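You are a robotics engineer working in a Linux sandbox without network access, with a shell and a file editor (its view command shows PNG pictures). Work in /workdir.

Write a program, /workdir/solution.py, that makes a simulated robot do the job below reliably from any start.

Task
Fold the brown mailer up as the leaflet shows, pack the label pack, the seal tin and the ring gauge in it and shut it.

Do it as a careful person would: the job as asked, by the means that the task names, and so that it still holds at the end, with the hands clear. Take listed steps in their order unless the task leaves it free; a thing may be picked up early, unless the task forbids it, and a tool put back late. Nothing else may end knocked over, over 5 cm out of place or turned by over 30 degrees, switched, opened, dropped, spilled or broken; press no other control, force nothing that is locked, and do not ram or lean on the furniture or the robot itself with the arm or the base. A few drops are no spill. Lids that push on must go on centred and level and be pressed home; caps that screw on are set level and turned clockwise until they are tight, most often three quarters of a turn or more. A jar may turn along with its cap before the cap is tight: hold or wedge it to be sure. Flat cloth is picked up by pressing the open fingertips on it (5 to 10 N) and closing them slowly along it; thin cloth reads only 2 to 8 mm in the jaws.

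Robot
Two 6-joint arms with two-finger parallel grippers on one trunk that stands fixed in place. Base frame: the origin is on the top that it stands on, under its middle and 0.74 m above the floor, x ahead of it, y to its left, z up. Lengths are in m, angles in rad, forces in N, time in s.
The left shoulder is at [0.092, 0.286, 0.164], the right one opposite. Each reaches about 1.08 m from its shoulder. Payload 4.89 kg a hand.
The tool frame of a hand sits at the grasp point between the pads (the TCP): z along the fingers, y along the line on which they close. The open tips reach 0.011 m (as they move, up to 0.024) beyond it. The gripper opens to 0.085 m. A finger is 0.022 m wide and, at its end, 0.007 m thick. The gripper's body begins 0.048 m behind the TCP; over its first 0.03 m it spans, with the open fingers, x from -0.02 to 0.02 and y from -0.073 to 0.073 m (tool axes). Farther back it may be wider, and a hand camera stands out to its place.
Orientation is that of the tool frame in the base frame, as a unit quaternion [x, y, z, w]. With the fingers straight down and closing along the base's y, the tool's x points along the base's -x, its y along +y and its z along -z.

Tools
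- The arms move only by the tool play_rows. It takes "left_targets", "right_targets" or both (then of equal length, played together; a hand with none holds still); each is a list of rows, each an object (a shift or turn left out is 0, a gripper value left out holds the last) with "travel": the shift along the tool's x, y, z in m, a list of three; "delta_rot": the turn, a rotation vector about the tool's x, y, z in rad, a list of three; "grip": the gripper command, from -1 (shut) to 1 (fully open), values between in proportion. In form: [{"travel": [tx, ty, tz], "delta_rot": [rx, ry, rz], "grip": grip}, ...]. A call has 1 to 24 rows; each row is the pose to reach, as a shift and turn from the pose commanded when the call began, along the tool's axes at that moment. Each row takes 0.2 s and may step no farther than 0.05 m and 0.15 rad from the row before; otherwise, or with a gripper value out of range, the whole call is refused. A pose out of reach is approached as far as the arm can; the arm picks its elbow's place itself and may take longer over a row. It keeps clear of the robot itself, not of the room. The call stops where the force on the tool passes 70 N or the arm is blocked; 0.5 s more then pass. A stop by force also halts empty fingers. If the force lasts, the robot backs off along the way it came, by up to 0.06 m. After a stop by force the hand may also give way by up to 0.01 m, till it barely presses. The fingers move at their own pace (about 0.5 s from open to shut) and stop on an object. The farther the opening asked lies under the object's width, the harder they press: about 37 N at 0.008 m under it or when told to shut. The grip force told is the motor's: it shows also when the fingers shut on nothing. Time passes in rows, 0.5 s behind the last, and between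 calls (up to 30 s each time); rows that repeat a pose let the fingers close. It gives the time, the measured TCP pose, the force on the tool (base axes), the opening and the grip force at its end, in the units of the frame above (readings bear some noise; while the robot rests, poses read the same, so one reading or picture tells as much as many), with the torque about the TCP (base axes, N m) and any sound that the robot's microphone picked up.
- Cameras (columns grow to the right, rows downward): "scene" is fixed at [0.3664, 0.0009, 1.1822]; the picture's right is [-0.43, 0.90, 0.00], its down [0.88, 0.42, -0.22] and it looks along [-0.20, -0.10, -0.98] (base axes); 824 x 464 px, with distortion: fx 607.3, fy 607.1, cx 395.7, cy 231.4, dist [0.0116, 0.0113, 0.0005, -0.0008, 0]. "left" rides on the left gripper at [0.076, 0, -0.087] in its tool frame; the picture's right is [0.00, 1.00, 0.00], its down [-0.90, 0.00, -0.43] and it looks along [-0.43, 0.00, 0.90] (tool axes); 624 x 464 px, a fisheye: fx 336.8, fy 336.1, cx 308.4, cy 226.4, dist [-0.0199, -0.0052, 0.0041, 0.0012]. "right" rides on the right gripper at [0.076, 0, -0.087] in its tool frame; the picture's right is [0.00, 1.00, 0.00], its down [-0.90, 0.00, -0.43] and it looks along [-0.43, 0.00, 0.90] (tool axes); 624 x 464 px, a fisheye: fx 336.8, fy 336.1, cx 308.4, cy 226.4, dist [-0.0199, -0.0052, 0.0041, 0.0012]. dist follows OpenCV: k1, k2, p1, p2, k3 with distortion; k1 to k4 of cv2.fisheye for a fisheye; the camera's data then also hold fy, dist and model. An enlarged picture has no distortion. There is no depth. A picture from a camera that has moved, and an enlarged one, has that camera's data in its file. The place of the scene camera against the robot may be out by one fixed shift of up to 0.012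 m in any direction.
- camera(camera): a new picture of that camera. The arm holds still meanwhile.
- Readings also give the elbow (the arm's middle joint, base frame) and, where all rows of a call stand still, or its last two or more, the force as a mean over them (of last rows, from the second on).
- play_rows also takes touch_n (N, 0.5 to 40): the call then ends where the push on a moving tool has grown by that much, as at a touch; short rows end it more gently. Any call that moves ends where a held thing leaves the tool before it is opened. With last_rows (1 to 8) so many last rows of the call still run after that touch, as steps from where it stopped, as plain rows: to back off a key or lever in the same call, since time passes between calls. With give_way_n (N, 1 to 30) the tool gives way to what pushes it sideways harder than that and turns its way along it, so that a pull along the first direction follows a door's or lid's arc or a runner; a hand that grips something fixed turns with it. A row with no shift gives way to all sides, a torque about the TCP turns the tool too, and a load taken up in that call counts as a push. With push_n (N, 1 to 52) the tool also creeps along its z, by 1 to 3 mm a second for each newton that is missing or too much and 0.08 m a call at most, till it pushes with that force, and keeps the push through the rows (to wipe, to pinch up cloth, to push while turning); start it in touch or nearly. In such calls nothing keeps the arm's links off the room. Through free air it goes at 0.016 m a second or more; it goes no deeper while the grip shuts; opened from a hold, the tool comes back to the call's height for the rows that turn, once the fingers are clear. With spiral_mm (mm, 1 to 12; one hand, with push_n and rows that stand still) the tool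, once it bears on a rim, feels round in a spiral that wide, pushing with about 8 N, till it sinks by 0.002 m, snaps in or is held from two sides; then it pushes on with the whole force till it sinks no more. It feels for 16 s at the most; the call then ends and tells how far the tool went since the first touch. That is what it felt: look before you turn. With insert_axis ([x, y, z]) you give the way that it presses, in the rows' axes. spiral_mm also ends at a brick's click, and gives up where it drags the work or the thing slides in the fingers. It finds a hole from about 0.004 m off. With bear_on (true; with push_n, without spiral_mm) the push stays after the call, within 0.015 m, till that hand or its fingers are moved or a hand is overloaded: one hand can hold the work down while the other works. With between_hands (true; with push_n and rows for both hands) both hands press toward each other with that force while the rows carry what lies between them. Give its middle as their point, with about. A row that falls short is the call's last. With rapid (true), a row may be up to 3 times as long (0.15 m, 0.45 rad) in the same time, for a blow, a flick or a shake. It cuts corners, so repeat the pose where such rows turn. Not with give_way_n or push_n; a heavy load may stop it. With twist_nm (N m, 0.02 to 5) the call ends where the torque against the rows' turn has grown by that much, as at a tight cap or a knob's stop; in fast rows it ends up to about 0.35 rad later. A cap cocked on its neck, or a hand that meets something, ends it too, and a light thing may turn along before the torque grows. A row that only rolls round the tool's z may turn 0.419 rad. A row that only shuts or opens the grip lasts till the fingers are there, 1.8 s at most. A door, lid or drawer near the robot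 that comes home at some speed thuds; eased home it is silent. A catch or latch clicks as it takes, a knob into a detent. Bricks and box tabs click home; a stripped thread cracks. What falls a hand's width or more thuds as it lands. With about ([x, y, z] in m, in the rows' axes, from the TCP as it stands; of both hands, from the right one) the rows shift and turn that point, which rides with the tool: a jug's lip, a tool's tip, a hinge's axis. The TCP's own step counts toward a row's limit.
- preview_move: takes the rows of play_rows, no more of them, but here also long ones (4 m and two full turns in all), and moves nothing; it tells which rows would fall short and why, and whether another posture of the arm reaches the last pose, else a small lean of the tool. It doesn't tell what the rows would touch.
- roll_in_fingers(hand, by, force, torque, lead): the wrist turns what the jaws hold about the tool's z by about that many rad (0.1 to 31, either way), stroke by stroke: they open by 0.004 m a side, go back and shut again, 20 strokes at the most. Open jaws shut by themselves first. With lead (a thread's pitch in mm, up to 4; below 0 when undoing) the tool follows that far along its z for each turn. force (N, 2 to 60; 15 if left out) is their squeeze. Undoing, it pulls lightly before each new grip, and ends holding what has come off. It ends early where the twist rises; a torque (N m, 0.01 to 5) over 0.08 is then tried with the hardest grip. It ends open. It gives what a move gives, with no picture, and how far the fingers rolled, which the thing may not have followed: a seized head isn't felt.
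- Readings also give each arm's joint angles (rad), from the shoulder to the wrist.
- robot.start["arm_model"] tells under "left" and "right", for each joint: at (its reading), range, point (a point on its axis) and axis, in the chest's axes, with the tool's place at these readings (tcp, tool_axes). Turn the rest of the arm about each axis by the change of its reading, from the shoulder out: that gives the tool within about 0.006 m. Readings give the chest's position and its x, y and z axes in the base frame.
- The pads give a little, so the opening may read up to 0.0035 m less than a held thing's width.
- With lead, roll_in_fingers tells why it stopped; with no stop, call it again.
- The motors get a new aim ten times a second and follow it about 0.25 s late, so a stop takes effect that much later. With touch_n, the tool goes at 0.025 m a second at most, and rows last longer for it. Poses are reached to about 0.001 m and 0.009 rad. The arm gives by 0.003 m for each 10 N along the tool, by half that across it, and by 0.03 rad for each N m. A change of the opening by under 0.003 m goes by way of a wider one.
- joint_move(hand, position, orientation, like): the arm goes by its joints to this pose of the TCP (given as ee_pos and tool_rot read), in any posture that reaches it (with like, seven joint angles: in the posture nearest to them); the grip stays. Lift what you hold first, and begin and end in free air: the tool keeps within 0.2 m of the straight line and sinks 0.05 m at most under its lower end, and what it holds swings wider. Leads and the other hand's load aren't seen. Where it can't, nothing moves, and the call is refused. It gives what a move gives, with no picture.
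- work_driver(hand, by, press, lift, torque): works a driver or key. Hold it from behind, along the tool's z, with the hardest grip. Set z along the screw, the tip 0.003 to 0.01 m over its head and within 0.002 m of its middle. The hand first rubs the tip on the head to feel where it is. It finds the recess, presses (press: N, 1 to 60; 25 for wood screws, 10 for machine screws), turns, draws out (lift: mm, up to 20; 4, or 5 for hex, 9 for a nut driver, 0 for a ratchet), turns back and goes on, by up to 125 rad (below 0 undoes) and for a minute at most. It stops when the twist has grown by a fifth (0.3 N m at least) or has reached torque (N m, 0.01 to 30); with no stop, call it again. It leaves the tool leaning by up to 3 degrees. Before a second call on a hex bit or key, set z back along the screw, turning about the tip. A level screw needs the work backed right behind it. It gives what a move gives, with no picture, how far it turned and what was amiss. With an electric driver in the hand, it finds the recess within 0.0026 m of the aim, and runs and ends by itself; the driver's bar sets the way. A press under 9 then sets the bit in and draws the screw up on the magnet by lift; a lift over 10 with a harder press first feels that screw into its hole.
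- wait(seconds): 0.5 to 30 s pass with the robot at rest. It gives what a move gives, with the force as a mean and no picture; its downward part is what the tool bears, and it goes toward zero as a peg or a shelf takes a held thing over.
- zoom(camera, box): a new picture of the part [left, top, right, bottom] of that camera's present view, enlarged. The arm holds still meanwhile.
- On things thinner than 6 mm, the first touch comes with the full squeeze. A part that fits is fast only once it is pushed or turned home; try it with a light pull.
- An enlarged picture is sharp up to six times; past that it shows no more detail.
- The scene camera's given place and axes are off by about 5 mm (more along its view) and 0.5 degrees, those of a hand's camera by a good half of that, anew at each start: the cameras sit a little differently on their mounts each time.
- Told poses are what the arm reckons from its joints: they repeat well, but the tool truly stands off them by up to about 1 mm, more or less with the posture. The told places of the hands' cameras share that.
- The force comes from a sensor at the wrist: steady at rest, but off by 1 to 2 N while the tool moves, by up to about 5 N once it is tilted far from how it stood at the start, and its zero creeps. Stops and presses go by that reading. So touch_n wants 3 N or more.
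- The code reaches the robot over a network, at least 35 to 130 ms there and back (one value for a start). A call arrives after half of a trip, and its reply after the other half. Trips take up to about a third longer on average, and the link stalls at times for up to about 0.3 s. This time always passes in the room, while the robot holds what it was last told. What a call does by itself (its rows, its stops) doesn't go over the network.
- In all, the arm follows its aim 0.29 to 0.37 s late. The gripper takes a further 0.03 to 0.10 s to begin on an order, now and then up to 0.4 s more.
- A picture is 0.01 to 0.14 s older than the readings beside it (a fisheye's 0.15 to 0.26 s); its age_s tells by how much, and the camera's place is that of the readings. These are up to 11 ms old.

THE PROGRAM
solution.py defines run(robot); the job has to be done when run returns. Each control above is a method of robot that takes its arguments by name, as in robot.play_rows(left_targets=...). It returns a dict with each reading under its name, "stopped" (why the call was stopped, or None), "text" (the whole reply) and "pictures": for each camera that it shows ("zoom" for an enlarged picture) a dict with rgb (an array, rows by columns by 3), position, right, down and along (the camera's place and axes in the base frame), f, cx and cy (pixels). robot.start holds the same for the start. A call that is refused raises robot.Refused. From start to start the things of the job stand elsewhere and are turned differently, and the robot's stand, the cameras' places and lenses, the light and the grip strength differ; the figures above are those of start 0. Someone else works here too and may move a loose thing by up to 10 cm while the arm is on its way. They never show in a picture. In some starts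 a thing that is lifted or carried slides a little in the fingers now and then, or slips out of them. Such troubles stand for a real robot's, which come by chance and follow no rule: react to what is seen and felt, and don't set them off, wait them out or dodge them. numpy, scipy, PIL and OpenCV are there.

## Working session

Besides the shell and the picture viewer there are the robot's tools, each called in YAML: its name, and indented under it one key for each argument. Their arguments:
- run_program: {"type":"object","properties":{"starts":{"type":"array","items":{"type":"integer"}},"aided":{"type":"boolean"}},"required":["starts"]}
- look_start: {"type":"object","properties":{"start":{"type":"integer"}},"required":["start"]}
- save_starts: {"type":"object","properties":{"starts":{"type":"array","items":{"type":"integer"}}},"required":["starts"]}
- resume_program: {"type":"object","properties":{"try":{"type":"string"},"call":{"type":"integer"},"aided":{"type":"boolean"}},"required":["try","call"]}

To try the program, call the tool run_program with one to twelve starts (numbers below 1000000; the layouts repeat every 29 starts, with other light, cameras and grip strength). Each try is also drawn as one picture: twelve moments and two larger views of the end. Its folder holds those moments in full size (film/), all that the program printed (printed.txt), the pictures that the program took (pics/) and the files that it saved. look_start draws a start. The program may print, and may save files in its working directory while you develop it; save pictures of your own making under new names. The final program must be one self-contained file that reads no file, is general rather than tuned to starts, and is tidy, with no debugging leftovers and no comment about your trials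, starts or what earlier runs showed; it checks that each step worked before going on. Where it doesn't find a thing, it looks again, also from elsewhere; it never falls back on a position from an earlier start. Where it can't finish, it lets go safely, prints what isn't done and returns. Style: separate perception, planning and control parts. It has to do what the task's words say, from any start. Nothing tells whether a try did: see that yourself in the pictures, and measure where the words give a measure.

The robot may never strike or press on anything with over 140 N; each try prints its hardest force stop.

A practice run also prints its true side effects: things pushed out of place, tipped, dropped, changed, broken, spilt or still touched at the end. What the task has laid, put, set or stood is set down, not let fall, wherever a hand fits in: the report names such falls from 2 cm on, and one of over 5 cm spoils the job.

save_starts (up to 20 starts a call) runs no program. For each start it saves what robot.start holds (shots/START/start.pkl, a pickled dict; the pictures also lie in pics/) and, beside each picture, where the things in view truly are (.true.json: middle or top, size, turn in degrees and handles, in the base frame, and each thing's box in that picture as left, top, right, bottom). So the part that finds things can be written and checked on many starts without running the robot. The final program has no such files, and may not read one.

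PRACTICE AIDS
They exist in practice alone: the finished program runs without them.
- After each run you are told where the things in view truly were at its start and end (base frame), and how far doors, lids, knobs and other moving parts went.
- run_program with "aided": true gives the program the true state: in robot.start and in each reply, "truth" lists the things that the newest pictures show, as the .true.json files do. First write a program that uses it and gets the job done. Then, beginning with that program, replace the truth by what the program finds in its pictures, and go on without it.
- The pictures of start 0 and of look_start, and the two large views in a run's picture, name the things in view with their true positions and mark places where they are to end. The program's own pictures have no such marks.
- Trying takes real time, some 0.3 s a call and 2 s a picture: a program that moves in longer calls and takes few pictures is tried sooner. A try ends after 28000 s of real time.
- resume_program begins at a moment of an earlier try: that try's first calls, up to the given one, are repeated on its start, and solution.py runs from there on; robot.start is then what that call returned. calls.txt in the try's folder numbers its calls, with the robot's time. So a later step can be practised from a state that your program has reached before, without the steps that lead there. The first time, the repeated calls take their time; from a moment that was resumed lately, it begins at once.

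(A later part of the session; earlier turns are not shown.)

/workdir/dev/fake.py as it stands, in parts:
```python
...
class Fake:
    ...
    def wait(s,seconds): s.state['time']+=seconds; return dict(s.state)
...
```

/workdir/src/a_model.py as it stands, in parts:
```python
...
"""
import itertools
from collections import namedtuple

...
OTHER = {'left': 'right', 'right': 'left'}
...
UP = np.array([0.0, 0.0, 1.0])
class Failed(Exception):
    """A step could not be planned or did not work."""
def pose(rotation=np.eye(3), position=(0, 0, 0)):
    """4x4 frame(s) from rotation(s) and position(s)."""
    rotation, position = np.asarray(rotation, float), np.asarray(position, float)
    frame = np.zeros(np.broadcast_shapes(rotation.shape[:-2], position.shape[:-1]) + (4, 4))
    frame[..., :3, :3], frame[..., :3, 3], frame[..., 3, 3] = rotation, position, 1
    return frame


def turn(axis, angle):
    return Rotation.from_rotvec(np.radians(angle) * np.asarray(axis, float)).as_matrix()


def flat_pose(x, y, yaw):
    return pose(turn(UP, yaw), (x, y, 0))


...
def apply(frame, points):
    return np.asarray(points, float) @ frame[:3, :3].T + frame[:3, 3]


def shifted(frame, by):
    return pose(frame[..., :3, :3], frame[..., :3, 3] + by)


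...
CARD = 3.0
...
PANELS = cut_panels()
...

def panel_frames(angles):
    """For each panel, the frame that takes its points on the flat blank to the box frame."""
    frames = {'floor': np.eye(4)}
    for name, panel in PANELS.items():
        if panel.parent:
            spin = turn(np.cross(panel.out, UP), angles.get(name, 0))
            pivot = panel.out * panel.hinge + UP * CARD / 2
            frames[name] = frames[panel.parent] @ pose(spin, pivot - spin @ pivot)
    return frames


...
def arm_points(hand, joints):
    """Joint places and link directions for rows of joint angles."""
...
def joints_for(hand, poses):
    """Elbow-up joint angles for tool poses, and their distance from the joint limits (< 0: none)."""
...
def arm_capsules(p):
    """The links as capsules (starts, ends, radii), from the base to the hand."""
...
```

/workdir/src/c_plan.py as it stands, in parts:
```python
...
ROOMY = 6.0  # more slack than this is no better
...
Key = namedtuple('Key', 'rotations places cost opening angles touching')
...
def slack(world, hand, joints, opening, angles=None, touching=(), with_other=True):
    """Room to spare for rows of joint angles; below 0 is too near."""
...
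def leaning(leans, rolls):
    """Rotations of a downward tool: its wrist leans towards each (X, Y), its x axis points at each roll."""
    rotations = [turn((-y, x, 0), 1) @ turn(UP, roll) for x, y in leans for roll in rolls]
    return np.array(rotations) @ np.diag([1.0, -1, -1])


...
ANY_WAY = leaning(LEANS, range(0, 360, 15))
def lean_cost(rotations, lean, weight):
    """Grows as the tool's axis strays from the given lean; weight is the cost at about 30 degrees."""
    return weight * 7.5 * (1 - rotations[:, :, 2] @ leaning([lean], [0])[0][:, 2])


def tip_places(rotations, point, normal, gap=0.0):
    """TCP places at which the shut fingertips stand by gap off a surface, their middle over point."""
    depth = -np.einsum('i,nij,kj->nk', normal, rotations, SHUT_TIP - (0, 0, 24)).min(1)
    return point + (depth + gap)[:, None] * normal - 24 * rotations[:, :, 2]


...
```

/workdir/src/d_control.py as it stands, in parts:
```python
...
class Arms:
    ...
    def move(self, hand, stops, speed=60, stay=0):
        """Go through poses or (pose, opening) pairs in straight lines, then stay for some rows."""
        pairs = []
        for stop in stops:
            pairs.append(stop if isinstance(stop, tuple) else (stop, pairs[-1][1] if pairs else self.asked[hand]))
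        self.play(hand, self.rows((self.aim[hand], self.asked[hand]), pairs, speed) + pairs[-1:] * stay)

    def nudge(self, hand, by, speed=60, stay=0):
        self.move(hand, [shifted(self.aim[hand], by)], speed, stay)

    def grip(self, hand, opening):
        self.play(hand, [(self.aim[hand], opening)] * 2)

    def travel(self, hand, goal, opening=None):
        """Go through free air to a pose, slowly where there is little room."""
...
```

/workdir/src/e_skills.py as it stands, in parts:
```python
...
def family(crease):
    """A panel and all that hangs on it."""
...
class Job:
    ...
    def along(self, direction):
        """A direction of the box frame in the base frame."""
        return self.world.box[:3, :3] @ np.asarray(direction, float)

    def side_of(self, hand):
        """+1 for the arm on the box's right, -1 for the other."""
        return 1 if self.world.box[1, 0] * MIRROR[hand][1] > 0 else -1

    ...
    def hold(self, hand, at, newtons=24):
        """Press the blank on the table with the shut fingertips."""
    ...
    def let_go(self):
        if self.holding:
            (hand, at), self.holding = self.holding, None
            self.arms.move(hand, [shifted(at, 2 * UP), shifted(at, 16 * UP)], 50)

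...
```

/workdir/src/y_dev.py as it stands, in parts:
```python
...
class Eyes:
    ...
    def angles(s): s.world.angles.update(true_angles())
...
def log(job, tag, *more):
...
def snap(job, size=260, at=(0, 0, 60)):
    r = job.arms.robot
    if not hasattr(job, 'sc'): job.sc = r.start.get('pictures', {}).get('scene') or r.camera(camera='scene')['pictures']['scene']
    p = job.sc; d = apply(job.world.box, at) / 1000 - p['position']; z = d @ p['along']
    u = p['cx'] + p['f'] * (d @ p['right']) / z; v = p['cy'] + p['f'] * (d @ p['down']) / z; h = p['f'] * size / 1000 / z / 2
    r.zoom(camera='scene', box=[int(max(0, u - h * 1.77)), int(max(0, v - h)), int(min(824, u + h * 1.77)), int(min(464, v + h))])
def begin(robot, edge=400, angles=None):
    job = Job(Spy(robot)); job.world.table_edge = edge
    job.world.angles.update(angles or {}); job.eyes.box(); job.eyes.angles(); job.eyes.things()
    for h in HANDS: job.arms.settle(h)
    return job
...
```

```bash
cd /workdir && cat src/c_plan.py src/d_control.py
```

```text
# ======================================================================================
# Planning
# ======================================================================================

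ROOMY = 6.0  # more slack than this is no better
# One pose of a stroke: the tool's rotations to choose from (box frame), the TCP's place and an extra
# cost for each, the opening, the creases' angles then, and the panels that the fingers may touch.
Key = namedtuple('Key', 'rotations places cost opening angles touching')


def segment_gaps(a, b, c, d):
    """Distances between the segments a-b and c-d."""
    def dot(p, q):
        return np.einsum('...i,...i', p, q)
    u, v, w = b - a, d - c, a - c
    uu, uv, vv, uw, vw = dot(u, u), dot(u, v), dot(v, v), dot(u, w), dot(v, w)
    s = np.clip((uv * vw - vv * uw) / np.maximum(uu * vv - uv * uv, 1e-6), 0, 1)
    t = np.clip((uv * s + vw) / vv, 0, 1)
    s = np.clip((uv * t - uw) / uu, 0, 1)
    return np.linalg.norm(w + s[..., None] * u - t[..., None] * v, axis=-1)


def capsule_gap(mine, theirs):
    gaps = segment_gaps(mine[0][:, :, None], mine[1][:, :, None], theirs[0][:, None], theirs[1][:, None])
    return (gaps - mine[2][:, None] - theirs[2]).min((1, 2))


def robot_slack(world, hand, points, with_other):
    """Room to spare between an arm and the rest of the robot."""
    starts, ends, radii = mine = arm_capsules(points)
    i, j = OWN_PAIRS
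    own = segment_gaps(starts[:, i], ends[:, i], starts[:, j], ends[:, j]) - radii[i] - radii[j]
    theirs = arm_capsules(arm_points(OTHER[hand], world.joints[OTHER[hand]]))
    if not with_other:
        theirs = theirs[0][:, :1], theirs[1][:, :1], theirs[2][:1]
    return 0.5 * np.min([own.min(1) - 43, capsule_gap(mine, MAST) - 10, capsule_gap(mine, theirs) - 20], 0)


def room_slack(world, points, opening, angles, touching):
    """Room to spare between an arm and the card, the table and the loose things."""
    spheres = hand_spheres(opening)
    from_tip = tip_reach(opening) - spheres[:, 2]
    axes = np.stack([points['x'], points['y'], points['z']], 1)
    wrist = [points['wrist2'], points['wrist1'], (points['wrist2'] + points['wrist3']) / 2,
             (points['wrist1'] + points['wrist2']) / 2]
    wrist += [points['wrist1'] - back * points['fore'] for back in (55, 110, 165, 220)]
    centres = np.concatenate([spheres[:, :3] @ axes + points['tcp'][:, None], np.stack(wrist, 1)], 1)
    centres = centres.astype(np.float32)
    from_tip = np.append(from_tip, [300] * len(wrist))
    reach = np.append(spheres[:, 3], [48] * len(wrist)) + np.clip(0.1 * from_tip - 4, -2, 8)
    fingers = from_tip < 40
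    over_table = (centres[..., 0] < world.table_edge + 15 + reach) & ~(fingers & ('table' in touching))
    gaps = np.where(over_table, centres[..., 2], np.inf)
    for name, thing in world.things.items():
        beside = np.linalg.norm(centres[..., :2] - thing.place, axis=-1) - thing.radius
        gap = np.hypot(np.maximum(beside, 0), np.maximum(centres[..., 2] - thing.height, 0))
        gaps = np.minimum(gaps, np.where(fingers & (name in touching), np.inf, gap))
    if world.box is not None:
        for name, frame in panel_frames(angles).items():
            local = apply(np.linalg.inv(world.box @ frame), centres).astype(np.float32)
            off = abs(local[..., 2] - CARD / 2)
            near = (off < reach + 30) & ~(fingers & (name in touching))
            normals, offsets = EDGES[name]
            beside = np.maximum((local[near][:, :2] @ normals.T - offsets).max(1), 0)
            gaps[near] = np.minimum(gaps[near], np.hypot(beside, off[near]) - CARD / 2)
    return np.minimum((gaps - reach).min(1), 25)


def slack(world, hand, joints, opening, angles=None, touching=(), with_other=True):
    """Room to spare for rows of joint angles; below 0 is too near."""
    points = arm_points(hand, joints)
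    room = robot_slack(world, hand, points, with_other)
    free = room > 0
    if free.any():
        points = {name: value[free] for name, value in points.items()}
        room[free] = np.minimum(room[free], room_slack(world, points, opening, angles or world.angles, touching))
    return room


def leaning(leans, rolls):
    """Rotations of a downward tool: its wrist leans towards each (X, Y), its x axis points at each roll."""
    rotations = [turn((-y, x, 0), 1) @ turn(UP, roll) for x, y in leans for roll in rolls]
    return np.array(rotations) @ np.diag([1.0, -1, -1])


LEANS = [(x, y) for x in range(-70, 71, 10) for y in range(-70, 71, 10) if np.hypot(x, y) < 73]
ANY_WAY = leaning(LEANS, range(0, 360, 15))


def lean_cost(rotations, lean, weight):
    """Grows as the tool's axis strays from the given lean; weight is the cost at about 30 degrees."""
    return weight * 7.5 * (1 - rotations[:, :, 2] @ leaning([lean], [0])[0][:, 2])


def tip_places(rotations, point, normal, gap=0.0):
    """TCP places at which the shut fingertips stand by gap off a surface, their middle over point."""
    depth = -np.einsum('i,nij,kj->nk', normal, rotations, SHUT_TIP - (0, 0, 24)).min(1)
    return point + (depth + gap)[:, None] * normal - 24 * rotations[:, :, 2]


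def plan_stroke(world, hand, keys, stiffness=25.0, with_other=True):
    """The cheapest chain of poses through the keys: its cost and the poses in the base frame."""
    best, last, layers = np.zeros(1), world.joints[hand][None], []
    for number, key in enumerate(keys):
        poses = world.box @ pose(key.rotations, key.places)
        joints, room = joints_for(hand, poses)
        moves = (joints ** 2).sum(1)[:, None] + (last ** 2).sum(1) - 2 * joints @ last.T
        steps = best + (moves * stiffness + 1e6 * (moves > 1.5) if number else 0.3 * moves)
        total = steps.min(1) + key.cost + 100 * np.clip(0.25 - room, 0, None) ** 2
        chosen = np.flatnonzero((room > 0.04) & (total < 1e5))
        chosen = chosen[np.argsort(total[chosen])[:1500]]
        spare = slack(world, hand, joints[chosen], key.opening, {**world.angles, **key.angles},
                      key.touching, with_other) if len(chosen) else np.zeros(0)
        chosen, spare = chosen[spare > 0], spare[spare > 0]
        if not len(chosen):
            raise Failed(f'the {hand} hand has no room at pose {number + 1} of {len(keys)}')
        best, last = total[chosen] + 0.3 * np.clip(ROOMY - spare, 0, None) ** 2, joints[chosen]
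        layers.append((poses[chosen], steps[chosen].argmin(1)))
    index, chain = best.argmin(), []
    for poses, came_from in reversed(layers):
        chain.insert(0, poses[index])
        index = came_from[index]
    return best.min(), chain


def plan_travel(world, hand, goal, opening):
    """A way through free air from where the arm is to a pose: legs of (poses, slack along them)."""
    start = tool_poses(hand, world.joints[hand])[0]
    random = np.random.default_rng(0)
    stops = [start, goal]
    for end in (start, goal):
        stops += [shifted(end, UP * rise - end[:3, 2] * back)
                  for rise in (0, 25, 70, 150, 260) for back in (0, 25, 70, 150) if rise or back]
        stops += [shifted(end, random.normal(0, spread, 3) + UP * spread / 2) for spread in (25, 70) * 25]
    for share in random.random(80):
        stop = between(start, goal, share)
        stops.append(pose(turn(random.normal(0, 1, 3), 15) @ stop[:3, :3],
                          stop[:3, 3] + random.normal((80, 0, 140), 90)))
    joints, room = joints_for(hand, np.array(stops))
    joints[0] = world.joints[hand]
    spare = slack(world, hand, joints, opening)
    usable = np.flatnonzero(((room > 0.04) & (spare > 3)) | (np.arange(len(stops)) < 2))
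    joints, spare, places = joints[usable], spare[usable], np.array(stops)[usable, :3, 3]
    lengths = (np.linalg.norm(places[:, None] - places, axis=-1)
               + 120 * np.linalg.norm(joints[:, None] - joints, axis=-1))
    costs, legs = lengths + 60, {}
    for _ in range(400):
        before, route = dijkstra(costs, indices=0, return_predecessors=True)[1], [1]
        while route[0] > 0:
            route.insert(0, before[route[0]])
        if route[0] < 0:
            break
        fresh = [leg for leg in zip(route, route[1:]) if leg not in legs]
        if not fresh:
            return [legs[leg] for leg in zip(route, route[1:])]
        for i, j in fresh:
            shares = np.linspace(0, 1, int(lengths[i, j] / 6) + 2)
            along = joints[i] + shares[:, None] * (joints[j] - joints[i])
            room = slack(world, hand, along, opening)
            # Keep well clear, except close to an end that is itself tight.
            wanted = np.minimum(min(spare[i], 8) - 0.7 + 0.06 * lengths[i, j] * shares,
                                min(spare[j], 8) - 0.7 + 0.06 * lengths[i, j] * (1 - shares))
            legs[i, j] = tool_poses(hand, along), room
            if (room < np.minimum(wanted, 8)).any():
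                costs[i, j] = costs[j, i] = 0
    raise Failed(f'the {hand} hand finds no way')

# ======================================================================================
# Control
# ======================================================================================

ROW_TIME = 0.2


class Arms:
    """Moves the hands along poses in the base frame and keeps the world's arms up to date."""

    def __init__(self, robot, world):
        self.robot, self.world, self.reading = robot, world, {}
        self.note(robot.start)
        self.aim = {hand: self.pose(hand) for hand in HANDS}
        self.asked = dict(world.opening)

    def note(self, reply):
        self.reading = {**{k: v for k, v in self.reading.items() if 'mean' not in k}, **reply}
        for hand in HANDS:
            self.world.joints[hand] = np.delete(self.reading[f'{hand}_joint angles'], 2)
            self.world.opening[hand] = np.clip(1000 * self.reading[f'{hand}_grip_width'], 0, MAX_OPENING)
        return reply

    def pose(self, hand):
        return pose(Rotation.from_quat(self.reading[f'{hand}_tool_rot']).as_matrix(),
                    1000 * np.array(self.reading[f'{hand}_ee_pos']))

    def force(self, hand):
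        return np.array(self.reading.get(f'{hand}_mean force', self.reading[f'{hand}_ft_force']))

    def wait(self, seconds):
        self.note(self.robot.wait(seconds=seconds))

    def settle(self, hand):
        """Make the robot's commanded pose the known one; only in free air."""
        here = self.pose(hand)
        self.note(self.robot.joint_move(hand=hand, position=(here[:3, 3] / 1000).tolist(),
                                        orientation=Rotation.from_matrix(here[:3, :3]).as_quat().tolist(),
                                        like=list(self.reading[f'{hand}_joint angles'])))
        self.aim[hand] = here

    def play(self, hand, rows):
        """Play rows of (pose, opening); a stop or a row that falls short is a failure."""
        for first in range(0, len(rows), 24):
            batch, back = rows[first:first + 24], np.linalg.inv(self.aim[hand])
            targets = [{'travel': ((back @ frame)[:3, 3] / 1000).tolist(),
                        'delta_rot': Rotation.from_matrix((back @ frame)[:3, :3]).as_rotvec().tolist(),
                        'grip': float(np.clip(2 * opening / MAX_OPENING - 1, -1, 1))} for frame, opening in batch]
            reply = self.note(self.robot.play_rows(**{f'{hand}_targets': targets}))
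            self.aim[hand], self.asked[hand] = batch[-1]
            if reply['stopped'] or 'short' in reply['text'] or apart(self.pose(hand), self.aim[hand])[0] > 25:
                for each in HANDS if reply['stopped'] else (hand,):
                    self.aim[each] = self.pose(each)
                raise Failed(f"the {hand} hand was stopped: {reply['stopped'] or reply['text'].splitlines()[-1]}")

    def rows(self, start, stops, speed):
        """Rows that lead from start through the stops, all (pose, opening), at a speed in mm/s."""
        rows = []
        for (a, opening_a), (b, opening_b) in zip([start] + stops, stops):
            distance, angle = apart(a, b)
            count = int(np.ceil(max(distance / speed / ROW_TIME, angle / min(0.14, 0.003 * speed), 1e-3)))
            rows += [(between(a, b, k / count), opening_a + (opening_b - opening_a) * k / count)
                     for k in range(1, count + 1)]
        return rows

    def move(self, hand, stops, speed=60, stay=0):
        """Go through poses or (pose, opening) pairs in straight lines, then stay for some rows."""
        pairs = []
        for stop in stops:
            pairs.append(stop if isinstance(stop, tuple) else (stop, pairs[-1][1] if pairs else self.asked[hand]))
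        self.play(hand, self.rows((self.aim[hand], self.asked[hand]), pairs, speed) + pairs[-1:] * stay)

    def nudge(self, hand, by, speed=60, stay=0):
        self.move(hand, [shifted(self.aim[hand], by)], speed, stay)

    def grip(self, hand, opening):
        self.play(hand, [(self.aim[hand], opening)] * 2)

    def travel(self, hand, goal, opening=None):
        """Go through free air to a pose, slowly where there is little room."""
        now = self.world.opening[hand]
        if opening is not None and opening < now - 2:
            self.grip(hand, opening)
        legs = plan_travel(self.world, hand, goal, max(self.world.opening[hand], opening or 0))
        width = self.asked[hand] if opening is None else opening
        rows, last = [], self.aim[hand]
        for poses, spare in legs:
            for k in range(1, len(poses)):
                distance, angle = apart(last, poses[min(k + 1, len(poses) - 1)])
                share = np.clip(spare[max(0, k - 4):k + 12].min() / 22, 0.3, 1)
                if k == len(poses) - 1 or distance > 44 * share or angle > 0.135 * share ** 0.5:
                    rows += self.rows((last, width), [(poses[k], width)], 240)
                    last = poses[k]
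            rows.append(rows[-1])
        self.play(hand, rows[:-1] + [(goal, width)] * 2)

    def press(self, hand, direction, newtons, unloaded, most=14):
        """Creep along a direction until the hand pushes with this force; returns the way gone."""
        gone = 0.0
        while True:
            missing = newtons + (self.force(hand) - unloaded) @ direction
            if missing < 0.15 * newtons:
                return gone
            if gone >= most:
                raise Failed(f'the {hand} hand feels nothing where the card should be')
            step = float(np.clip(missing / 2.8, 0.8, 5))
            self.nudge(hand, direction * step, speed=10, stay=2)
            gone += step
```

```bash
cd /workdir && cat src/e_skills.py src/y_dev.py; for f in dev/B dev/F dev/r1.py dev/r2.py dev/fake.py dev/cam.py dev/m.py; do echo "## $f"; cat $f; done
```

```text
# ======================================================================================
# The job
# ======================================================================================

TIP_CLEAR = 0.3      # a fingertip that catches a flat edge stays this far above the table
OVERFOLD = 150       # from here a crease springs back to about a right angle


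def family(crease):
    """A panel and all that hangs on it."""
    names = [crease]
    for name, panel in PANELS.items():
        if panel.parent in names:
            names.append(name)
    return tuple(names)


def push_key(world, crease, angle, spot, gap=0.0, lean=(0, 0), also=None):
    """The shut fingertips on the outer face of a flap folded to angle; spot is on the flat blank."""
    angles = {**(also or {}), crease: angle}
    frame = panel_frames({**world.angles, **angles})[crease]
    normal = -frame[:3, 2]
    along = ANY_WAY.transpose(0, 2, 1) @ normal
    give = 2.5 * along ** 2 @ (0.4, 1.0, 0.3)
    places = tip_places(ANY_WAY, apply(frame, (*spot, 0)), normal, gap or -give)
    cost = 60 * np.clip(0.3 + along[:, 2], 0, None) ** 2 + along[:, 1] ** 2 + lean_cost(ANY_WAY, lean, 0.5)
    return Key(ANY_WAY, places, cost, 0, angles, family(crease) + (PANELS[crease].parent,))


def lift_keys(world, crease, edge, outward, folds):
    """An upright fingertip that bears on a flap's free edge and takes it up along its arc."""
    outward = np.array([*outward, 0.0]) / np.hypot(*outward)
    across = np.cross(UP, outward)[:2]
    heading = np.degrees(np.arctan2(outward[1], outward[0]))
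    rotations = leaning([across * lean for lean in range(-20, 21, 5)], (heading, heading + 180))
    level = tip_places(rotations, UP * TIP_CLEAR, UP) + 11 * outward
    keys = []
    for fold in folds:
        frame = panel_frames({**world.angles, crease: fold})[crease]
        sink = np.interp(fold, (36, 60, 90), (0, 12, 18))
        point = apply(frame, (*edge, 0))
        if fold > 90:
            point = point - frame[:3, :3] @ PANELS[crease].out * sink
        else:
            point = point - UP * sink
        keys.append(Key(rotations, level + point, lean_cost(rotations, (0, 0), 8), 0, {crease: fold},
                        family(crease) + ('table',)))
    return keys


class Job:
    def __init__(self, robot):
        self.world = World()
        self.arms = Arms(robot, self.world)
        self.eyes = Eyes(robot, self.arms, self.world)
        self.holding = None

    def along(self, direction):
        """A direction of the box frame in the base frame."""
        return self.world.box[:3, :3] @ np.asarray(direction, float)

    def side_of(self, hand):
        """+1 for the arm on the box's right, -1 for the other."""
        return 1 if self.world.box[1, 0] * MIRROR[hand][1] > 0 else -1

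    # ---- skills ----

    def plan_hold(self, hand, spot, lean, sweep):
        flat = [name for name, frame in panel_frames(self.world.angles).items() if frame[2, 2] > 0.99]
        places = tip_places(ANY_WAY, np.array([*spot, CARD]), UP)
        cost = lean_cost(ANY_WAY, lean, 3) + 30 * np.clip(0.8 + ANY_WAY[:, 2, 2], 0, None)
        keys = [Key(ANY_WAY, places, cost / len(sweep), 0, angles, (*flat, 'table')) for angles in sweep]
        cost, poses = plan_stroke(self.world, hand, keys, stiffness=1e7, with_other=False)
        return cost, poses[0]

    def hold(self, hand, at, newtons=24):
        """Press the blank on the table with the shut fingertips."""
        arms = self.arms
        arms.travel(hand, shifted(at, 14 * UP), 0)
        unloaded = arms.force(hand)
        arms.move(hand, [shifted(at, 3 * UP)], 40)
        arms.move(hand, [shifted(at, -4 * UP)], 10, stay=2)
        arms.press(hand, -UP, newtons, unloaded)
        self.holding = hand, at

    def let_go(self):
        if self.holding:
            (hand, at), self.holding = self.holding, None
            self.arms.move(hand, [shifted(at, 2 * UP), shifted(at, 16 * UP)], 50)

    def lift_edge(self, hand, poses, folds, outward, newtons):
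        """Take a flat flap up by its edge. The fingertip has only 2 mm of the edge at first and soon slips,
        so it just starts the crease, and then takes the edge again where that now stands off the table."""
        arms, inward = self.arms, -self.along((*outward, 0)) / np.hypot(*outward)
        before = shifted(poses[0], -9 * inward)
        arms.travel(hand, shifted(before, 12 * UP), 0)
        arms.move(hand, [shifted(before, 2 * UP)], 40, stay=1)
        unloaded, sag = arms.force(hand), arms.aim[hand][2, 3] - arms.pose(hand)[2, 3]
        arms.move(hand, [shifted(before, -UP * (TIP_CLEAR + 1.2))], 4, stay=2)
        arms.press(hand, -UP, 2.0, unloaded, 3)
        sag = UP * (sag + arms.pose(hand)[2, 3] + TIP_CLEAR - before[2, 3]); self.log('table', sag)
        arms.move(hand, [shifted(before, sag + 0.3 * UP), shifted(poses[0], sag + inward)], 14, stay=2)
        bite = 1 + arms.press(hand, inward, newtons, unloaded); self.log('edge', round(bite, 1))
        arc = [shifted(at, sag + inward * bite * np.interp(fold, (30, 60), (1, 0))) for at, fold in zip(poses, folds)]
        start = [at for at, fold in zip(arc, folds) if 0 < fold < 32]
        clear = shifted(before, UP * (start[-1][2, 3] - before[2, 3]))
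        arms.move(hand, start, 60); self.log('start')
        arms.move(hand, [clear, shifted(before, 6 * UP)], 70); self.log('drop')
        arms.move(hand, [shifted(before, 1.5 * UP), shifted(arc[0], 1.5 * UP)], 25)
        bite = arms.press(hand, inward, 0.8 * newtons, unloaded); self.log('edge', round(bite, 1))
        arms.move(hand, [shifted(at, inward * bite * np.interp(fold, (0, 30), (1, 0)) - UP * np.interp(fold, (0, 8, 30, 60), (0, 2, 5, 0)))
                         for at, fold in zip(arc[1:], folds[1:])], 50); self.log('lifted')

    def slide_box(self, hand, goal):
        """Take the standing front wall between the fingers and slide the mailer to a new place."""
        world, arms = self.world, self.arms
        rotations = leaning([(x, 0) for x in range(-30, 31, 10)], (0, 180))
        depth = np.array([40 * self.side_of(hand), -56.5, 42]) - 24 * rotations[:, :, 2]
        key = Key(rotations, depth, lean_cost(rotations, (0, 0), 2), 40, {}, ('front wall',))
        at = plan_stroke(world, hand, [key])[1][0]
        arms.travel(hand, shifted(at, 45 * UP), 44)
        arms.move(hand, [at], 80)
        arms.grip(hand, 0); self.log('pinch', world.opening[hand])
        arms.move(hand, [shifted(goal @ np.linalg.inv(world.box) @ at, 0.5 * UP)], 70)
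        world.box = goal; self.log('slid')
        arms.grip(hand, 30)
        arms.nudge(hand, 45 * UP, 120)

    def raise_front(self, worker):
        world, arms, holder, sign = self.world, self.arms, OTHER[worker], self.side_of(worker)
        crease = 'front wall'
        at = self.plan_hold(holder, (0, 25), (-15 * sign, 25), [{crease: 0}, {crease: OVERFOLD}])[1]
        self.hold(holder, at, 28)
        spot, folds = (30 * sign, -106), (0, 8, 18, 28, 38, 48, 60)
        lift = lift_keys(world, crease, (spot[0], -123), (0, -1), folds)
        push = [push_key(world, crease, a, spot) for a in (75, 90, 105, 120, 135, OVERFOLD)]
        back = [push_key(world, crease, a, spot, gap) for a, gap in ((130, 0), (110, 0), (90, 0), (80, 12))]
        poses = plan_stroke(world, worker, lift + push + back)[1]
        self.lift_edge(worker, poses[:len(lift)], folds, (0, -1), 15)
        arms.move(worker, poses[len(lift):-len(back)], 50)
        arms.wait(8); self.log('over')
        arms.move(worker, poses[-len(back):], 60)
        world.angles[crease] = rest_angle(OVERFOLD); self.log('rest')
        self.let_go()

    def raise_back(self, worker):
        world, arms, holder, sign = self.world, self.arms, OTHER[worker], self.side_of(worker)
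        crease = 'back wall'
        at = self.plan_hold(holder, (-10 * sign, 0), (-15 * sign, -20), [{crease: a} for a in (0, 90, 100)])[1]
        self.hold(holder, at, 28)
        edge, outward = (sign * 114, 214.3), (sign * 0.343, 0.939)
        folds = (0, 4, 9, 15, 22, 30, 40, 50, 60, 72, 85, 96, 106)
        poses = plan_stroke(world, worker, lift_keys(world, crease, edge, outward, folds))[1]
        self.lift_edge(worker, poses, folds, outward, 8)
        snap(self)
        arms.move(worker, poses[-2:-7:-1], 70)
        arms.nudge(worker, self.along((0, 10, 40))); self.log('rest')
        self.let_go()

    def stroke(self, hand, approach, push, retreat, stay=0):
        """Push a flap through the keys, keep it there for a while and let it spring back."""
        arms = self.arms
        poses = plan_stroke(self.world, hand, [approach] + push + retreat)[1]
        arms.travel(hand, poses[0], 0)
        arms.move(hand, poses[1:1 + len(push)], 55)
        if stay:
            arms.wait(stay)
        self.log('over')
        arms.move(hand, poses[1 + len(push):], 70)

    def hold_side(self, hand, sweep):
        sign = self.side_of(hand)
        self.hold(hand, self.plan_hold(hand, (182 * sign, 0), (10 * sign, -20), sweep)[1], 28)

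    def overfold_back(self, worker):
        world, sign, crease = self.world, self.side_of(worker), 'back wall'
        start = world.angles[crease]

        def key(angle, gap=0.0):
            spot = sign * np.interp(angle, (60, 110), (95, 10)), np.interp(angle, (60, 105), (200, 108))
            return push_key(world, crease, angle, spot, gap)
        self.stroke(worker, key(start, 18)._replace(touching=()),
                    [key(a) for a in np.linspace(start, OVERFOLD, 9)],
                    [key(130), key(115), push_key(world, crease, 100, (10 * sign, 108)),
                     push_key(world, crease, 90, (10 * sign, 108), 15)], 8)
        world.angles[crease] = rest_angle(OVERFOLD); self.log('rest')

    def fold_ear(self, worker, end):
        world, sign = self.world, self.side_of(worker)
        crease = f"{'right' if sign > 0 else 'left'} {end} ear"
        spot = (124 * sign, 76 * (1 if end == 'back' else -1))
        start, top = world.angles[crease], 156

        def key(angle, gap=0.0):
            return push_key(world, crease, angle, spot, gap)
        self.stroke(worker, key(start, 14)._replace(touching=()), [key(a) for a in np.linspace(start, top, 10)],
                    [key(135), key(115), key(95), key(90, 12)], 6)
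        world.angles[crease] = rest_angle(top); self.log('rest')

np.set_printoptions(precision=1, suppress=True, linewidth=200)
Thing = namedtuple('Thing', 'place radius height yaw')
TRUTH = {}
class Spy:
    def __init__(s, robot): s.r = robot; s.start = s.see(robot.start); s.n = 0; s.Refused = robot.Refused
    def see(s, r):
        t = r.get('truth')
        if t:
            s.seen = []
            for th in (t['things'] if isinstance(t, dict) else t): TRUTH[th['name']] = th; s.seen.append(th['name'])
        return r
    def __getattr__(s, name):
        def call(**k):
            s.n += 1; r = s.see(getattr(s.r, name)(**k))
            x = [l for l in r['text'].split('\n') if not l.startswith(('left_', 'right_', 'time', 'chest', 'taken', 'left joints allow', 'right joints allow', 'pictures', 'stops so far'))]
            if any(x) and name not in ('zoom', 'camera'): print('  #', s.n, name, ' | '.join(x)[:200])
            return r
        return call
def short(n): return ''.join(w[0] for w in n.split()) if n != 'lid' else 'lid'
def true_angles(): return {n: TRUTH['brown mailer ' + n]['now'] for n in PANELS if 'brown mailer ' + n in TRUTH and 'now' in TRUTH['brown mailer ' + n]}
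class Eyes:
    def __init__(s, robot, arms, world): s.robot, s.arms, s.world = robot, arms, world
    def box(s):
        m = TRUTH['brown mailer']; s.world.box = flat_pose(m['centre'][0] * 1000, m['centre'][1] * 1000, m['yaw'])
    def angles(s): s.world.angles.update(true_angles())
    def things(s):
        for n, r in (('label pack', 50), ('seal tin', 27), ('ring gauge', 27)):
            if n in TRUTH: s.world.things[n] = Thing(np.array(TRUTH[n]['centre'][:2]) * 1000, r, 17, TRUTH[n]['yaw'])
LAST = {}
def log(job, tag, *more):
    a = job.arms; B = job.world.box; m = TRUTH['brown mailer']
    ch = {short(n): round(v) for n, v in true_angles().items() if abs(v - LAST.get(n, 0)) > 1.5}
    LAST.update({n: v for n, v in true_angles().items() if short(n) in ch})
    if 'brown mailer tuck flap' in a.robot.seen and tag.startswith('lift'): more += ('t',)
    if tag in ('edge', 'table', 'start'):
        h = OTHER[job.holding[0]]; more += (apply(np.linalg.inv(B) @ a.pose(h), (0, 0, 24)),)
    off = apply(np.linalg.inv(B), np.array(m['centre']) * 1000)
    F = [np.round(B[:3, :3].T @ a.force(h)).astype(int).tolist() for h in HANDS]
    print(f"{a.robot.n} {a.reading['time']:.0f}s {tag}", *more, 'F', *[str(f).replace(' ', '') for f in F], ' '.join(f'{k}={v}' for k, v in ch.items()),
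          *(('box', np.round(off).astype(int), round(m['yaw'] - yaw_of(B)), m['tilt']) if np.abs(off - (0, 0, 2)).max() > 1.6 or m['tilt'] or abs(m['yaw'] - yaw_of(B)) > 1 else ()))
Job.log = log
def snap(job, size=260, at=(0, 0, 60)):
    r = job.arms.robot
    if not hasattr(job, 'sc'): job.sc = r.start.get('pictures', {}).get('scene') or r.camera(camera='scene')['pictures']['scene']
    p = job.sc; d = apply(job.world.box, at) / 1000 - p['position']; z = d @ p['along']
    u = p['cx'] + p['f'] * (d @ p['right']) / z; v = p['cy'] + p['f'] * (d @ p['down']) / z; h = p['f'] * size / 1000 / z / 2
    r.zoom(camera='scene', box=[int(max(0, u - h * 1.77)), int(max(0, v - h)), int(min(824, u + h * 1.77)), int(min(464, v + h))])
def begin(robot, edge=400, angles=None):
    job = Job(Spy(robot)); job.world.table_edge = edge
    job.world.angles.update(angles or {}); job.eyes.box(); job.eyes.angles(); job.eyes.things()
    for h in HANDS: job.arms.settle(h)
    return job
def why(world, hand, joints, opening, angles, touching, with_other=True):
    p = arm_points(hand, joints); starts, ends, radii = mine = arm_capsules(p); i, j = OWN_PAIRS
    own = (segment_gaps(starts[:, i], ends[:, i], starts[:, j], ends[:, j]) - radii[i] - radii[j]).min(1)
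    theirs = arm_capsules(arm_points(OTHER[hand], world.joints[OTHER[hand]]))
    c = {'own': (own - 43) / 2, 'mast': (capsule_gap(mine, MAST) - 10) / 2}
    if with_other: c['other'] = (capsule_gap(mine, theirs) - 20) / 2
    global panel_frames
    keep, things, edge = panel_frames, world.things, world.table_edge
    frames = keep(angles)
    try:
        panel_frames = lambda a: {}; world.things = {}; c['table'] = room_slack(world, p, opening, angles, touching); world.table_edge = -1e9
        for n, t in things.items(): world.things = {n: t}; c[n] = room_slack(world, p, opening, angles, touching)
        world.things = {}
        for n in frames: panel_frames = lambda a: {n: frames[n]}; c[short(n)] = room_slack(world, p, opening, angles, touching)
    finally: panel_frames, world.things, world.table_edge = keep, things, edge
    return c
def tell(world, T):
    R = world.box[:3, :3].T @ T[:3, :3]; z = -R[:, 2]; t = np.degrees(np.arccos(z[2])); d = z[:2] / max(1e-6, np.hypot(*z[:2])) * t
    x = turn((-d[1], d[0], 0), -1) @ R[:, 0]
    return '(%d,%d|%d)' % (round(d[0]), round(d[1]), round(np.degrees(np.arctan2(x[1], x[0]))))
_plan_stroke = plan_stroke
def plan_stroke(world, hand, keys, stiffness=25.0, with_other=True):
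    try: c, poses = _plan_stroke(world, hand, keys, stiffness, with_other)
    except Failed as e:
        if globals().get('WHY'):
            key = keys[int(str(e).split('pose ')[1].split()[0]) - 1]; T = world.box @ pose(key.rotations, key.places); q, room = joints_for(hand, T); ok = (room > 0.04) & (key.cost < 50)
            print('  why', e, key.angles, 'reachable', ok.sum())
            if ok.any():
                c = why(world, hand, q[ok], key.opening, {**world.angles, **key.angles}, key.touching, with_other); m = np.min(list(c.values()), 0)
                for i in np.argsort(-m)[:3]: print('    ', tell(world, T[ok][i]), {k: round(float(v[i]), 1) for k, v in c.items() if v[i] < 3})
        raise
    if globals().get('WHY'): print('  plan', hand, round(c, 1), ' '.join(k for k, _ in itertools.groupby(tell(world, T) for T in poses)))
    return c, poses
## dev/B
#!/bin/bash
cd /workdir; cat src/a_model.py src/c_plan.py src/d_control.py src/e_skills.py src/y_dev.py "$@" > solution.py; python3 -m py_compile solution.py
## dev/F
#!/bin/bash
cd /workdir; python3 dev/fake.py "$@" 2>&1 | grep -v -E '^\s+(File|~|\^|raise|g\[|return|job\.|self\.|poses|cost|at =|try)|^Traceback|^    [a-z].*\(|F \[0,0,0\] \[0,0,0\] *$'
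## dev/r1.py
def run(robot):
    job = begin(robot, 410); fake = globals().get('FAKE')
    job.raise_front('right')
    job.eyes.box(); job.eyes.angles()
    job.slide_box('right', flat_pose(365, -11, 90))
    if not fake: job.eyes.box()
    job.log('STAGE back'); job.raise_back('left')
    job.world.angles['back wall'] = 50
    if not fake: job.eyes.box(); job.eyes.angles()
    job.log('STAGE overfold')
    job.hold_side('right', [{'back wall': a} for a in (50, 90, 120, 150)])
    job.overfold_back('left'); job.eyes.angles()
    job.fold_ear('left', 'back'); job.eyes.angles()
    job.fold_ear('left', 'front'); job.let_go(); snap(job)
    job.log('end')
## dev/r2.py
def run(robot):
    job = begin(robot, 400, {'front wall': 87}); fake = globals().get('FAKE')
    job.log('STAGE back'); job.raise_back('left')
    job.world.angles['back wall'] = 50
    if not fake: job.eyes.box(); job.eyes.angles()
    job.log('STAGE overfold')
    job.hold_side('right', [{'back wall': a} for a in (50, 90, 120, 150)])
    job.overfold_back('left'); job.eyes.angles()
    job.fold_ear('left', 'back'); job.eyes.angles()
    job.fold_ear('left', 'front'); job.let_go(); snap(job)
    job.log('end')
## dev/fake.py
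"""kinematic stand-in for the robot, to try the planning offline"""
import pickle, json, time, sys
def load_solution():
    g={}; exec(compile(open('/workdir/solution.py').read(),'solution.py','exec'),g); return g
class Fake:
    class Refused(Exception): pass
    def __init__(s,g,start,box=None):
        import numpy as np
        s.g=g; s.np=np; d=pickle.load(open(f'/workdir/shots/{start}/start.pkl','rb')); T={}
        for c in('scene','left','right'):
            for t in json.load(open(f'/workdir/shots/{start}/pics/000_{c}.true.json'))['things']: T[t['name']]=t
        T={k:v for k,v in T.items() if not k.startswith('brown mailer ')}
        if box: T['brown mailer'].update(centre=[box[0]/1000,box[1]/1000,.002],yaw=box[2])
        d['truth']=list(T.values()); s.start=d; s.state={k:v for k,v in d.items() if k!='pictures'}; s.state['text']=''; s.state['stopped']=None
        s.cmd={h:g['pose'](g['Rotation'].from_quat(d[h+'_tool_rot']).as_matrix(),1000*np.array(d[h+'_ee_pos'])) for h in g['HANDS']}
        s.trace=[]
        g['Arms'].press=lambda *a,**k:0.0
    def put(s,h,T):
        g=s.g; s.cmd[h]=T; q,room=g['joints_for'](h,T)
        if room[0]<0: print('   FAKE: out of range',h,q)
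        s.state.update({h+'_ee_pos':(T[:3,3]/1000).tolist(),h+'_tool_rot':g['Rotation'].from_matrix(T[:3,:3]).as_quat().tolist(),h+'_joint angles':s.np.insert(q[0],2,0).tolist()})
    def play_rows(s,**k):
        g=s.g; np=s.np
        for h in g['HANDS']:
            rows=k.get(h+'_targets')
            if rows:
                C=s.cmd[h]; prev=C
                for r in rows:
                    T=C@g['pose'](g['Rotation'].from_rotvec(r['delta_rot']).as_matrix(),1000*np.array(r['travel']))
                    d,a=g['apart'](prev,T); assert d<50 and a<0.15,(d,a); prev=T
                s.put(h,T); s.state[h+'_grip_width']=(rows[-1]['grip']+1)/2*0.085; s.state['time']+=0.2*len(rows)+0.7
        return dict(s.state)
    def joint_move(s,hand,position,orientation,like=None):
        s.put(hand,s.g['pose'](s.g['Rotation'].from_quat(orientation).as_matrix(),1000*s.np.array(position))); return dict(s.state)
    def wait(s,seconds): s.state['time']+=seconds; return dict(s.state)
    def zoom(s,**k): return dict(s.state)
    def camera(s,**k): return dict(s.state,pictures=s.start['pictures'])
if __name__=='__main__':
    g=load_solution(); t=time.time()
    box=[float(v) for v in sys.argv[2].split(',')] if len(sys.argv)>2 else None
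    g['FAKE']=g['WHY']=True
    g['run'](Fake(g,int(sys.argv[1]),box)); print('cpu',round(time.time()-t,1))
## dev/cam.py
import numpy as np, cv2, json
def load(path):
    p=json.load(open(path[:-4]+'.json')); p['rgb']=cv2.imread(path)[:,:,::-1].copy(); return p
def project(p,P):
    P=np.asarray(P,float); d=P-np.asarray(p['position'])
    x=d@np.asarray(p['right']); y=d@np.asarray(p['down']); z=d@np.asarray(p['along'])
    f=p['f']; fy=p.get('fy',f); k=p.get('dist'); m=p.get('model')
    if m=='fisheye':
        r=np.hypot(x,y); th=np.arctan2(r,z); t2=th*th
        td=th*(1+k[0]*t2+k[1]*t2**2+k[2]*t2**3+k[3]*t2**4); s=td/np.maximum(r,1e-9)
        u,v=x*s,y*s
    else:
        u,v=x/z,y/z
        if k is not None:
            r2=u*u+v*v; g=1+k[0]*r2+k[1]*r2*r2+k[4]*r2**3
            u,v=u*g+2*k[2]*u*v+k[3]*(r2+2*u*u), v*g+k[2]*(r2+2*v*v)+2*k[3]*u*v
    return np.stack([f*u+p['cx'],fy*v+p['cy']],-1)
def rect(p,c,yaw,xr,yr,res,z=0.003):
    xs=np.arange(xr[0],xr[1],res); ys=np.arange(yr[1],yr[0],-res)
    X,Y=np.meshgrid(xs,ys); a=np.radians(yaw)
    P=np.stack([c[0]+np.cos(a)*X-np.sin(a)*Y,c[1]+np.sin(a)*X+np.cos(a)*Y,X*0+z],-1)
    uv=project(p,P).astype(np.float32)
    return cv2.remap(p['rgb'],uv[...,0],uv[...,1],cv2.INTER_CUBIC)
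## dev/m.py
#!/usr/bin/env python3
"""montage: m.py out cols width files..."""
import sys, cv2, numpy as np, os
out,cols,w=sys.argv[1],int(sys.argv[2]),int(sys.argv[3])
ims=[]
for f in sys.argv[4:]:
    im=cv2.imread(f); h=int(im.shape[0]*w/im.shape[1])
    im=cv2.resize(im,(w,h),interpolation=cv2.INTER_AREA if w<im.shape[1] else cv2.INTER_CUBIC)
    cv2.putText(im,os.path.basename(f)[:-4],(4,16),0,0.5,(0,0,0),3);cv2.putText(im,os.path.basename(f)[:-4],(4,16),0,0.5,(0,255,255),1)
    ims.append(im)
rows=[]
for i in range(0,len(ims),cols):
    r=ims[i:i+cols]; H=max(x.shape[0] for x in r)
    r=[np.pad(x,((0,H-x.shape[0]),(0,0),(0,0))) for x in r]
    while len(r)<cols: r.append(r[0]*0)
    rows.append(np.hstack(r))
cv2.imwrite(out,np.vstack(rows))
```

View /workdir/start0/pics/000_scene.png

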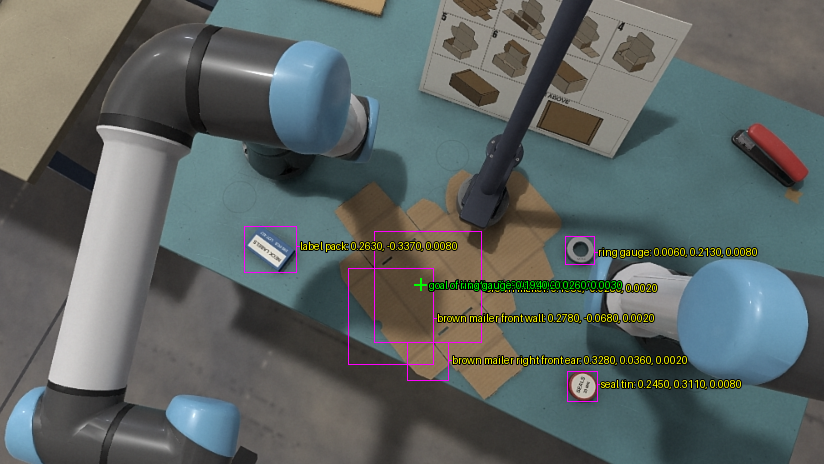

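```bash
cd /workdir && python3 - <<'E'
import re
s=open('src/a_model.py').read()
s=s.replace("import itertools\n","import copy\nimport itertools\n")
s=s.replace('''def flat_pose(x, y, yaw):''','''def turn_about(point, axis, angle):
    spin = turn(axis, angle)
    return pose(spin, point - spin @ np.asarray(point, float))


def flat_pose(x, y, yaw):''')
s=s.replace('''            spin = turn(np.cross(panel.out, UP), angles.get(name, 0))
            pivot = panel.out * panel.hinge + UP * CARD / 2
            frames[name] = frames[panel.parent] @ pose(spin, pivot - spin @ pivot)
    return frames
''','''            frames[name] = frames[panel.parent] @ folded(name, angles.get(name, 0))
    return frames
''')
s=s.replace('''def panel_frames(angles):''','''def folded(name, angle):
    panel = PANELS[name]
    return turn_about(panel.out * panel.hinge + UP * CARD / 2, np.cross(panel.out, UP), angle)


def panel_frames(angles):''')
s+='''
    def imagine(self, box=None, angles=(), joints=()):
        """A copy with another place of the box, other creases or other (rows of) joint angles."""
        other = copy.copy(self)
        other.box = self.box if box is None else box
        other.angles, other.joints = {**self.angles, **dict(angles)}, {**self.joints, **dict(joints)}
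        return other

    def frame(self, panel):
        return self.box @ panel_frames(self.angles)[panel]
'''
open('src/a_model.py','w').write(s)

s=open('src/c_plan.py').read()
s=s.replace('''    theirs = arm_capsules(arm_points(OTHER[hand], world.joints[OTHER[hand]]))
    if not with_other:
        theirs = theirs[0][:, :1], theirs[1][:, :1], theirs[2][:1]
''','''    theirs = arm_capsules(arm_points(OTHER[hand], world.joints[OTHER[hand]]))
    if with_other:
        theirs = theirs[0].reshape(1, -1, 3), theirs[1].reshape(1, -1, 3), np.tile(theirs[2], len(theirs[0]))
    else:
        theirs = theirs[0][:1, :1], theirs[1][:1, :1], theirs[2][:1]
''')
s=s.replace('''def plan_travel(''','''def plan_fixed(hand, key, panel, scenes, with_other=True):
    """The best of a key's poses for a hand that stays with a panel through the scenes (worlds).
    Returns its cost and its pose in each scene."""
    on_panel = np.linalg.inv(panel_frames(scenes[0].angles)[panel]) @ pose(key.rotations, key.places)
    chosen, cost, last = np.argsort(key.cost), np.array(key.cost, float), None
    for scene in scenes:
        joints, room = joints_for(hand, scene.frame(panel) @ on_panel[chosen])
        moves = ((joints - (scene.joints[hand] if last is None else last)) ** 2).sum(1)
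        cost[chosen] += 100 * np.clip(0.25 - room, 0, None) ** 2 + (0.3 * moves if last is None else 0)
        usable = np.flatnonzero((room > 0.04) & ((moves < 4) | (last is None)))[:2000]
        spare = slack(scene, hand, joints[usable], key.opening, None, key.touching, with_other)
        cost[chosen[usable]] += 0.3 * np.clip(ROOMY - spare, 0, None) ** 2
        chosen, last = chosen[usable[spare > 0]], joints[usable[spare > 0]]
        if not len(chosen):
            raise Failed(f'the {hand} hand has no room at the {panel}')
    best = chosen[cost[chosen].argmin()]
    return cost[best], [scene.frame(panel) @ on_panel[best] for scene in scenes]


def plan_travel(''')
open('src/c_plan.py','w').write(s)

s=open('src/e_skills.py').read()
s=s.replace('''    def raise_front(self''','''    def plan_pinch(self, hand, scenes, spots=(0, 20, 40, 60), with_other=True):
        """The fingers either side of the standing front wall."""
        sign, frame = self.side_of(hand), panel_frames(scenes[0].angles)['front wall']
        upright = leaning([(x, 0) for x in range(-40, 41, 10)], (0, 180))
        rotations = np.tile(frame[:3, :3] @ folded('front wall', -90)[:3, :3] @ upright, (len(spots), 1, 1))
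        tips = np.repeat(apply(frame, [(sign * x, -88, CARD / 2) for x in spots]), len(upright), 0)
        cost = np.tile(lean_cost(upright, (0, 0), 1), len(spots))
        key = Key(rotations, tips - 24 * rotations[:, :, 2], cost, 20, {}, ('front wall',))
        return plan_fixed(hand, key, 'front wall', scenes, with_other)[1]

    def pinch(self, hand, at):
        arms = self.arms
        arms.travel(hand, shifted(at, -48 * at[:3, 2]), 36)
        arms.move(hand, [at], 80)
        arms.grip(hand, 0); self.log('pinch', self.world.opening[hand])

    def unpinch(self, hand):
        self.arms.grip(hand, 30)
        self.arms.nudge(hand, -48 * self.arms.aim[hand][:3, 2], 120)

    def start_back(self, worker, tilt=45):
        """Start the back crease: one hand keeps the back wall flat, the other tips the floor up."""
        world, arms, holder, sign = self.world, self.arms, OTHER[worker], self.side_of(worker)
        front = world.angles['front wall']
        scenes = [world.imagine(world.box @ folded('back wall', -a), {'back wall': a, 'front wall': front - min(a, 8)})
                  for a in np.linspace(0, tilt, 6)]
        poses = self.plan_pinch(worker, scenes, (60,), False)
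        swept = world.imagine(joints={worker: joints_for(worker, np.array(poses))[0]})
        places = tip_places(ANY_WAY, np.array([-55 * sign, 100, CARD]), UP)
        cost = lean_cost(ANY_WAY, (-20 * sign, 0), 3) + 30 * np.clip(0.8 + ANY_WAY[:, 2, 2], 0, None)
        at = plan_fixed(holder, Key(ANY_WAY, places, cost, 0, {}, (*family('back wall'), 'floor', 'table')), 'floor', [swept])[1][0]
        self.pinch(worker, poses[0])
        self.hold(holder, at, 24)
        for p in poses[1:]:
            arms.move(worker, [p], 60); self.log('tipped')
        arms.wait(3); self.log('tipped'); snap(self)
        arms.move(worker, poses[-2:-4:-1], 60); self.log('eased')
        self.let_go(); self.log('free')
        world.angles['back wall'] = 25
        arms.nudge(holder, self.along((-60 * sign, 0, 90)), 120)
        arms.move(worker, poses[2::-1], 60); self.log('down')
        self.unpinch(worker); self.log('rest'); snap(self)

    def raise_front(self''')
open('src/e_skills.py','w').write(s)
E
cat > dev/r2.py <<'E'
def run(robot):
    job = begin(robot, 400, {'front wall': 87}); fake = globals().get('FAKE')
    try:
        job.log('STAGE back'); job.start_back('right')
    except Failed as e: print('FAILED', e)
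    job.log('end')
E
dev/B dev/r2.py && dev/F 6 365,-11,90
```

```text
cpu 0.9
```

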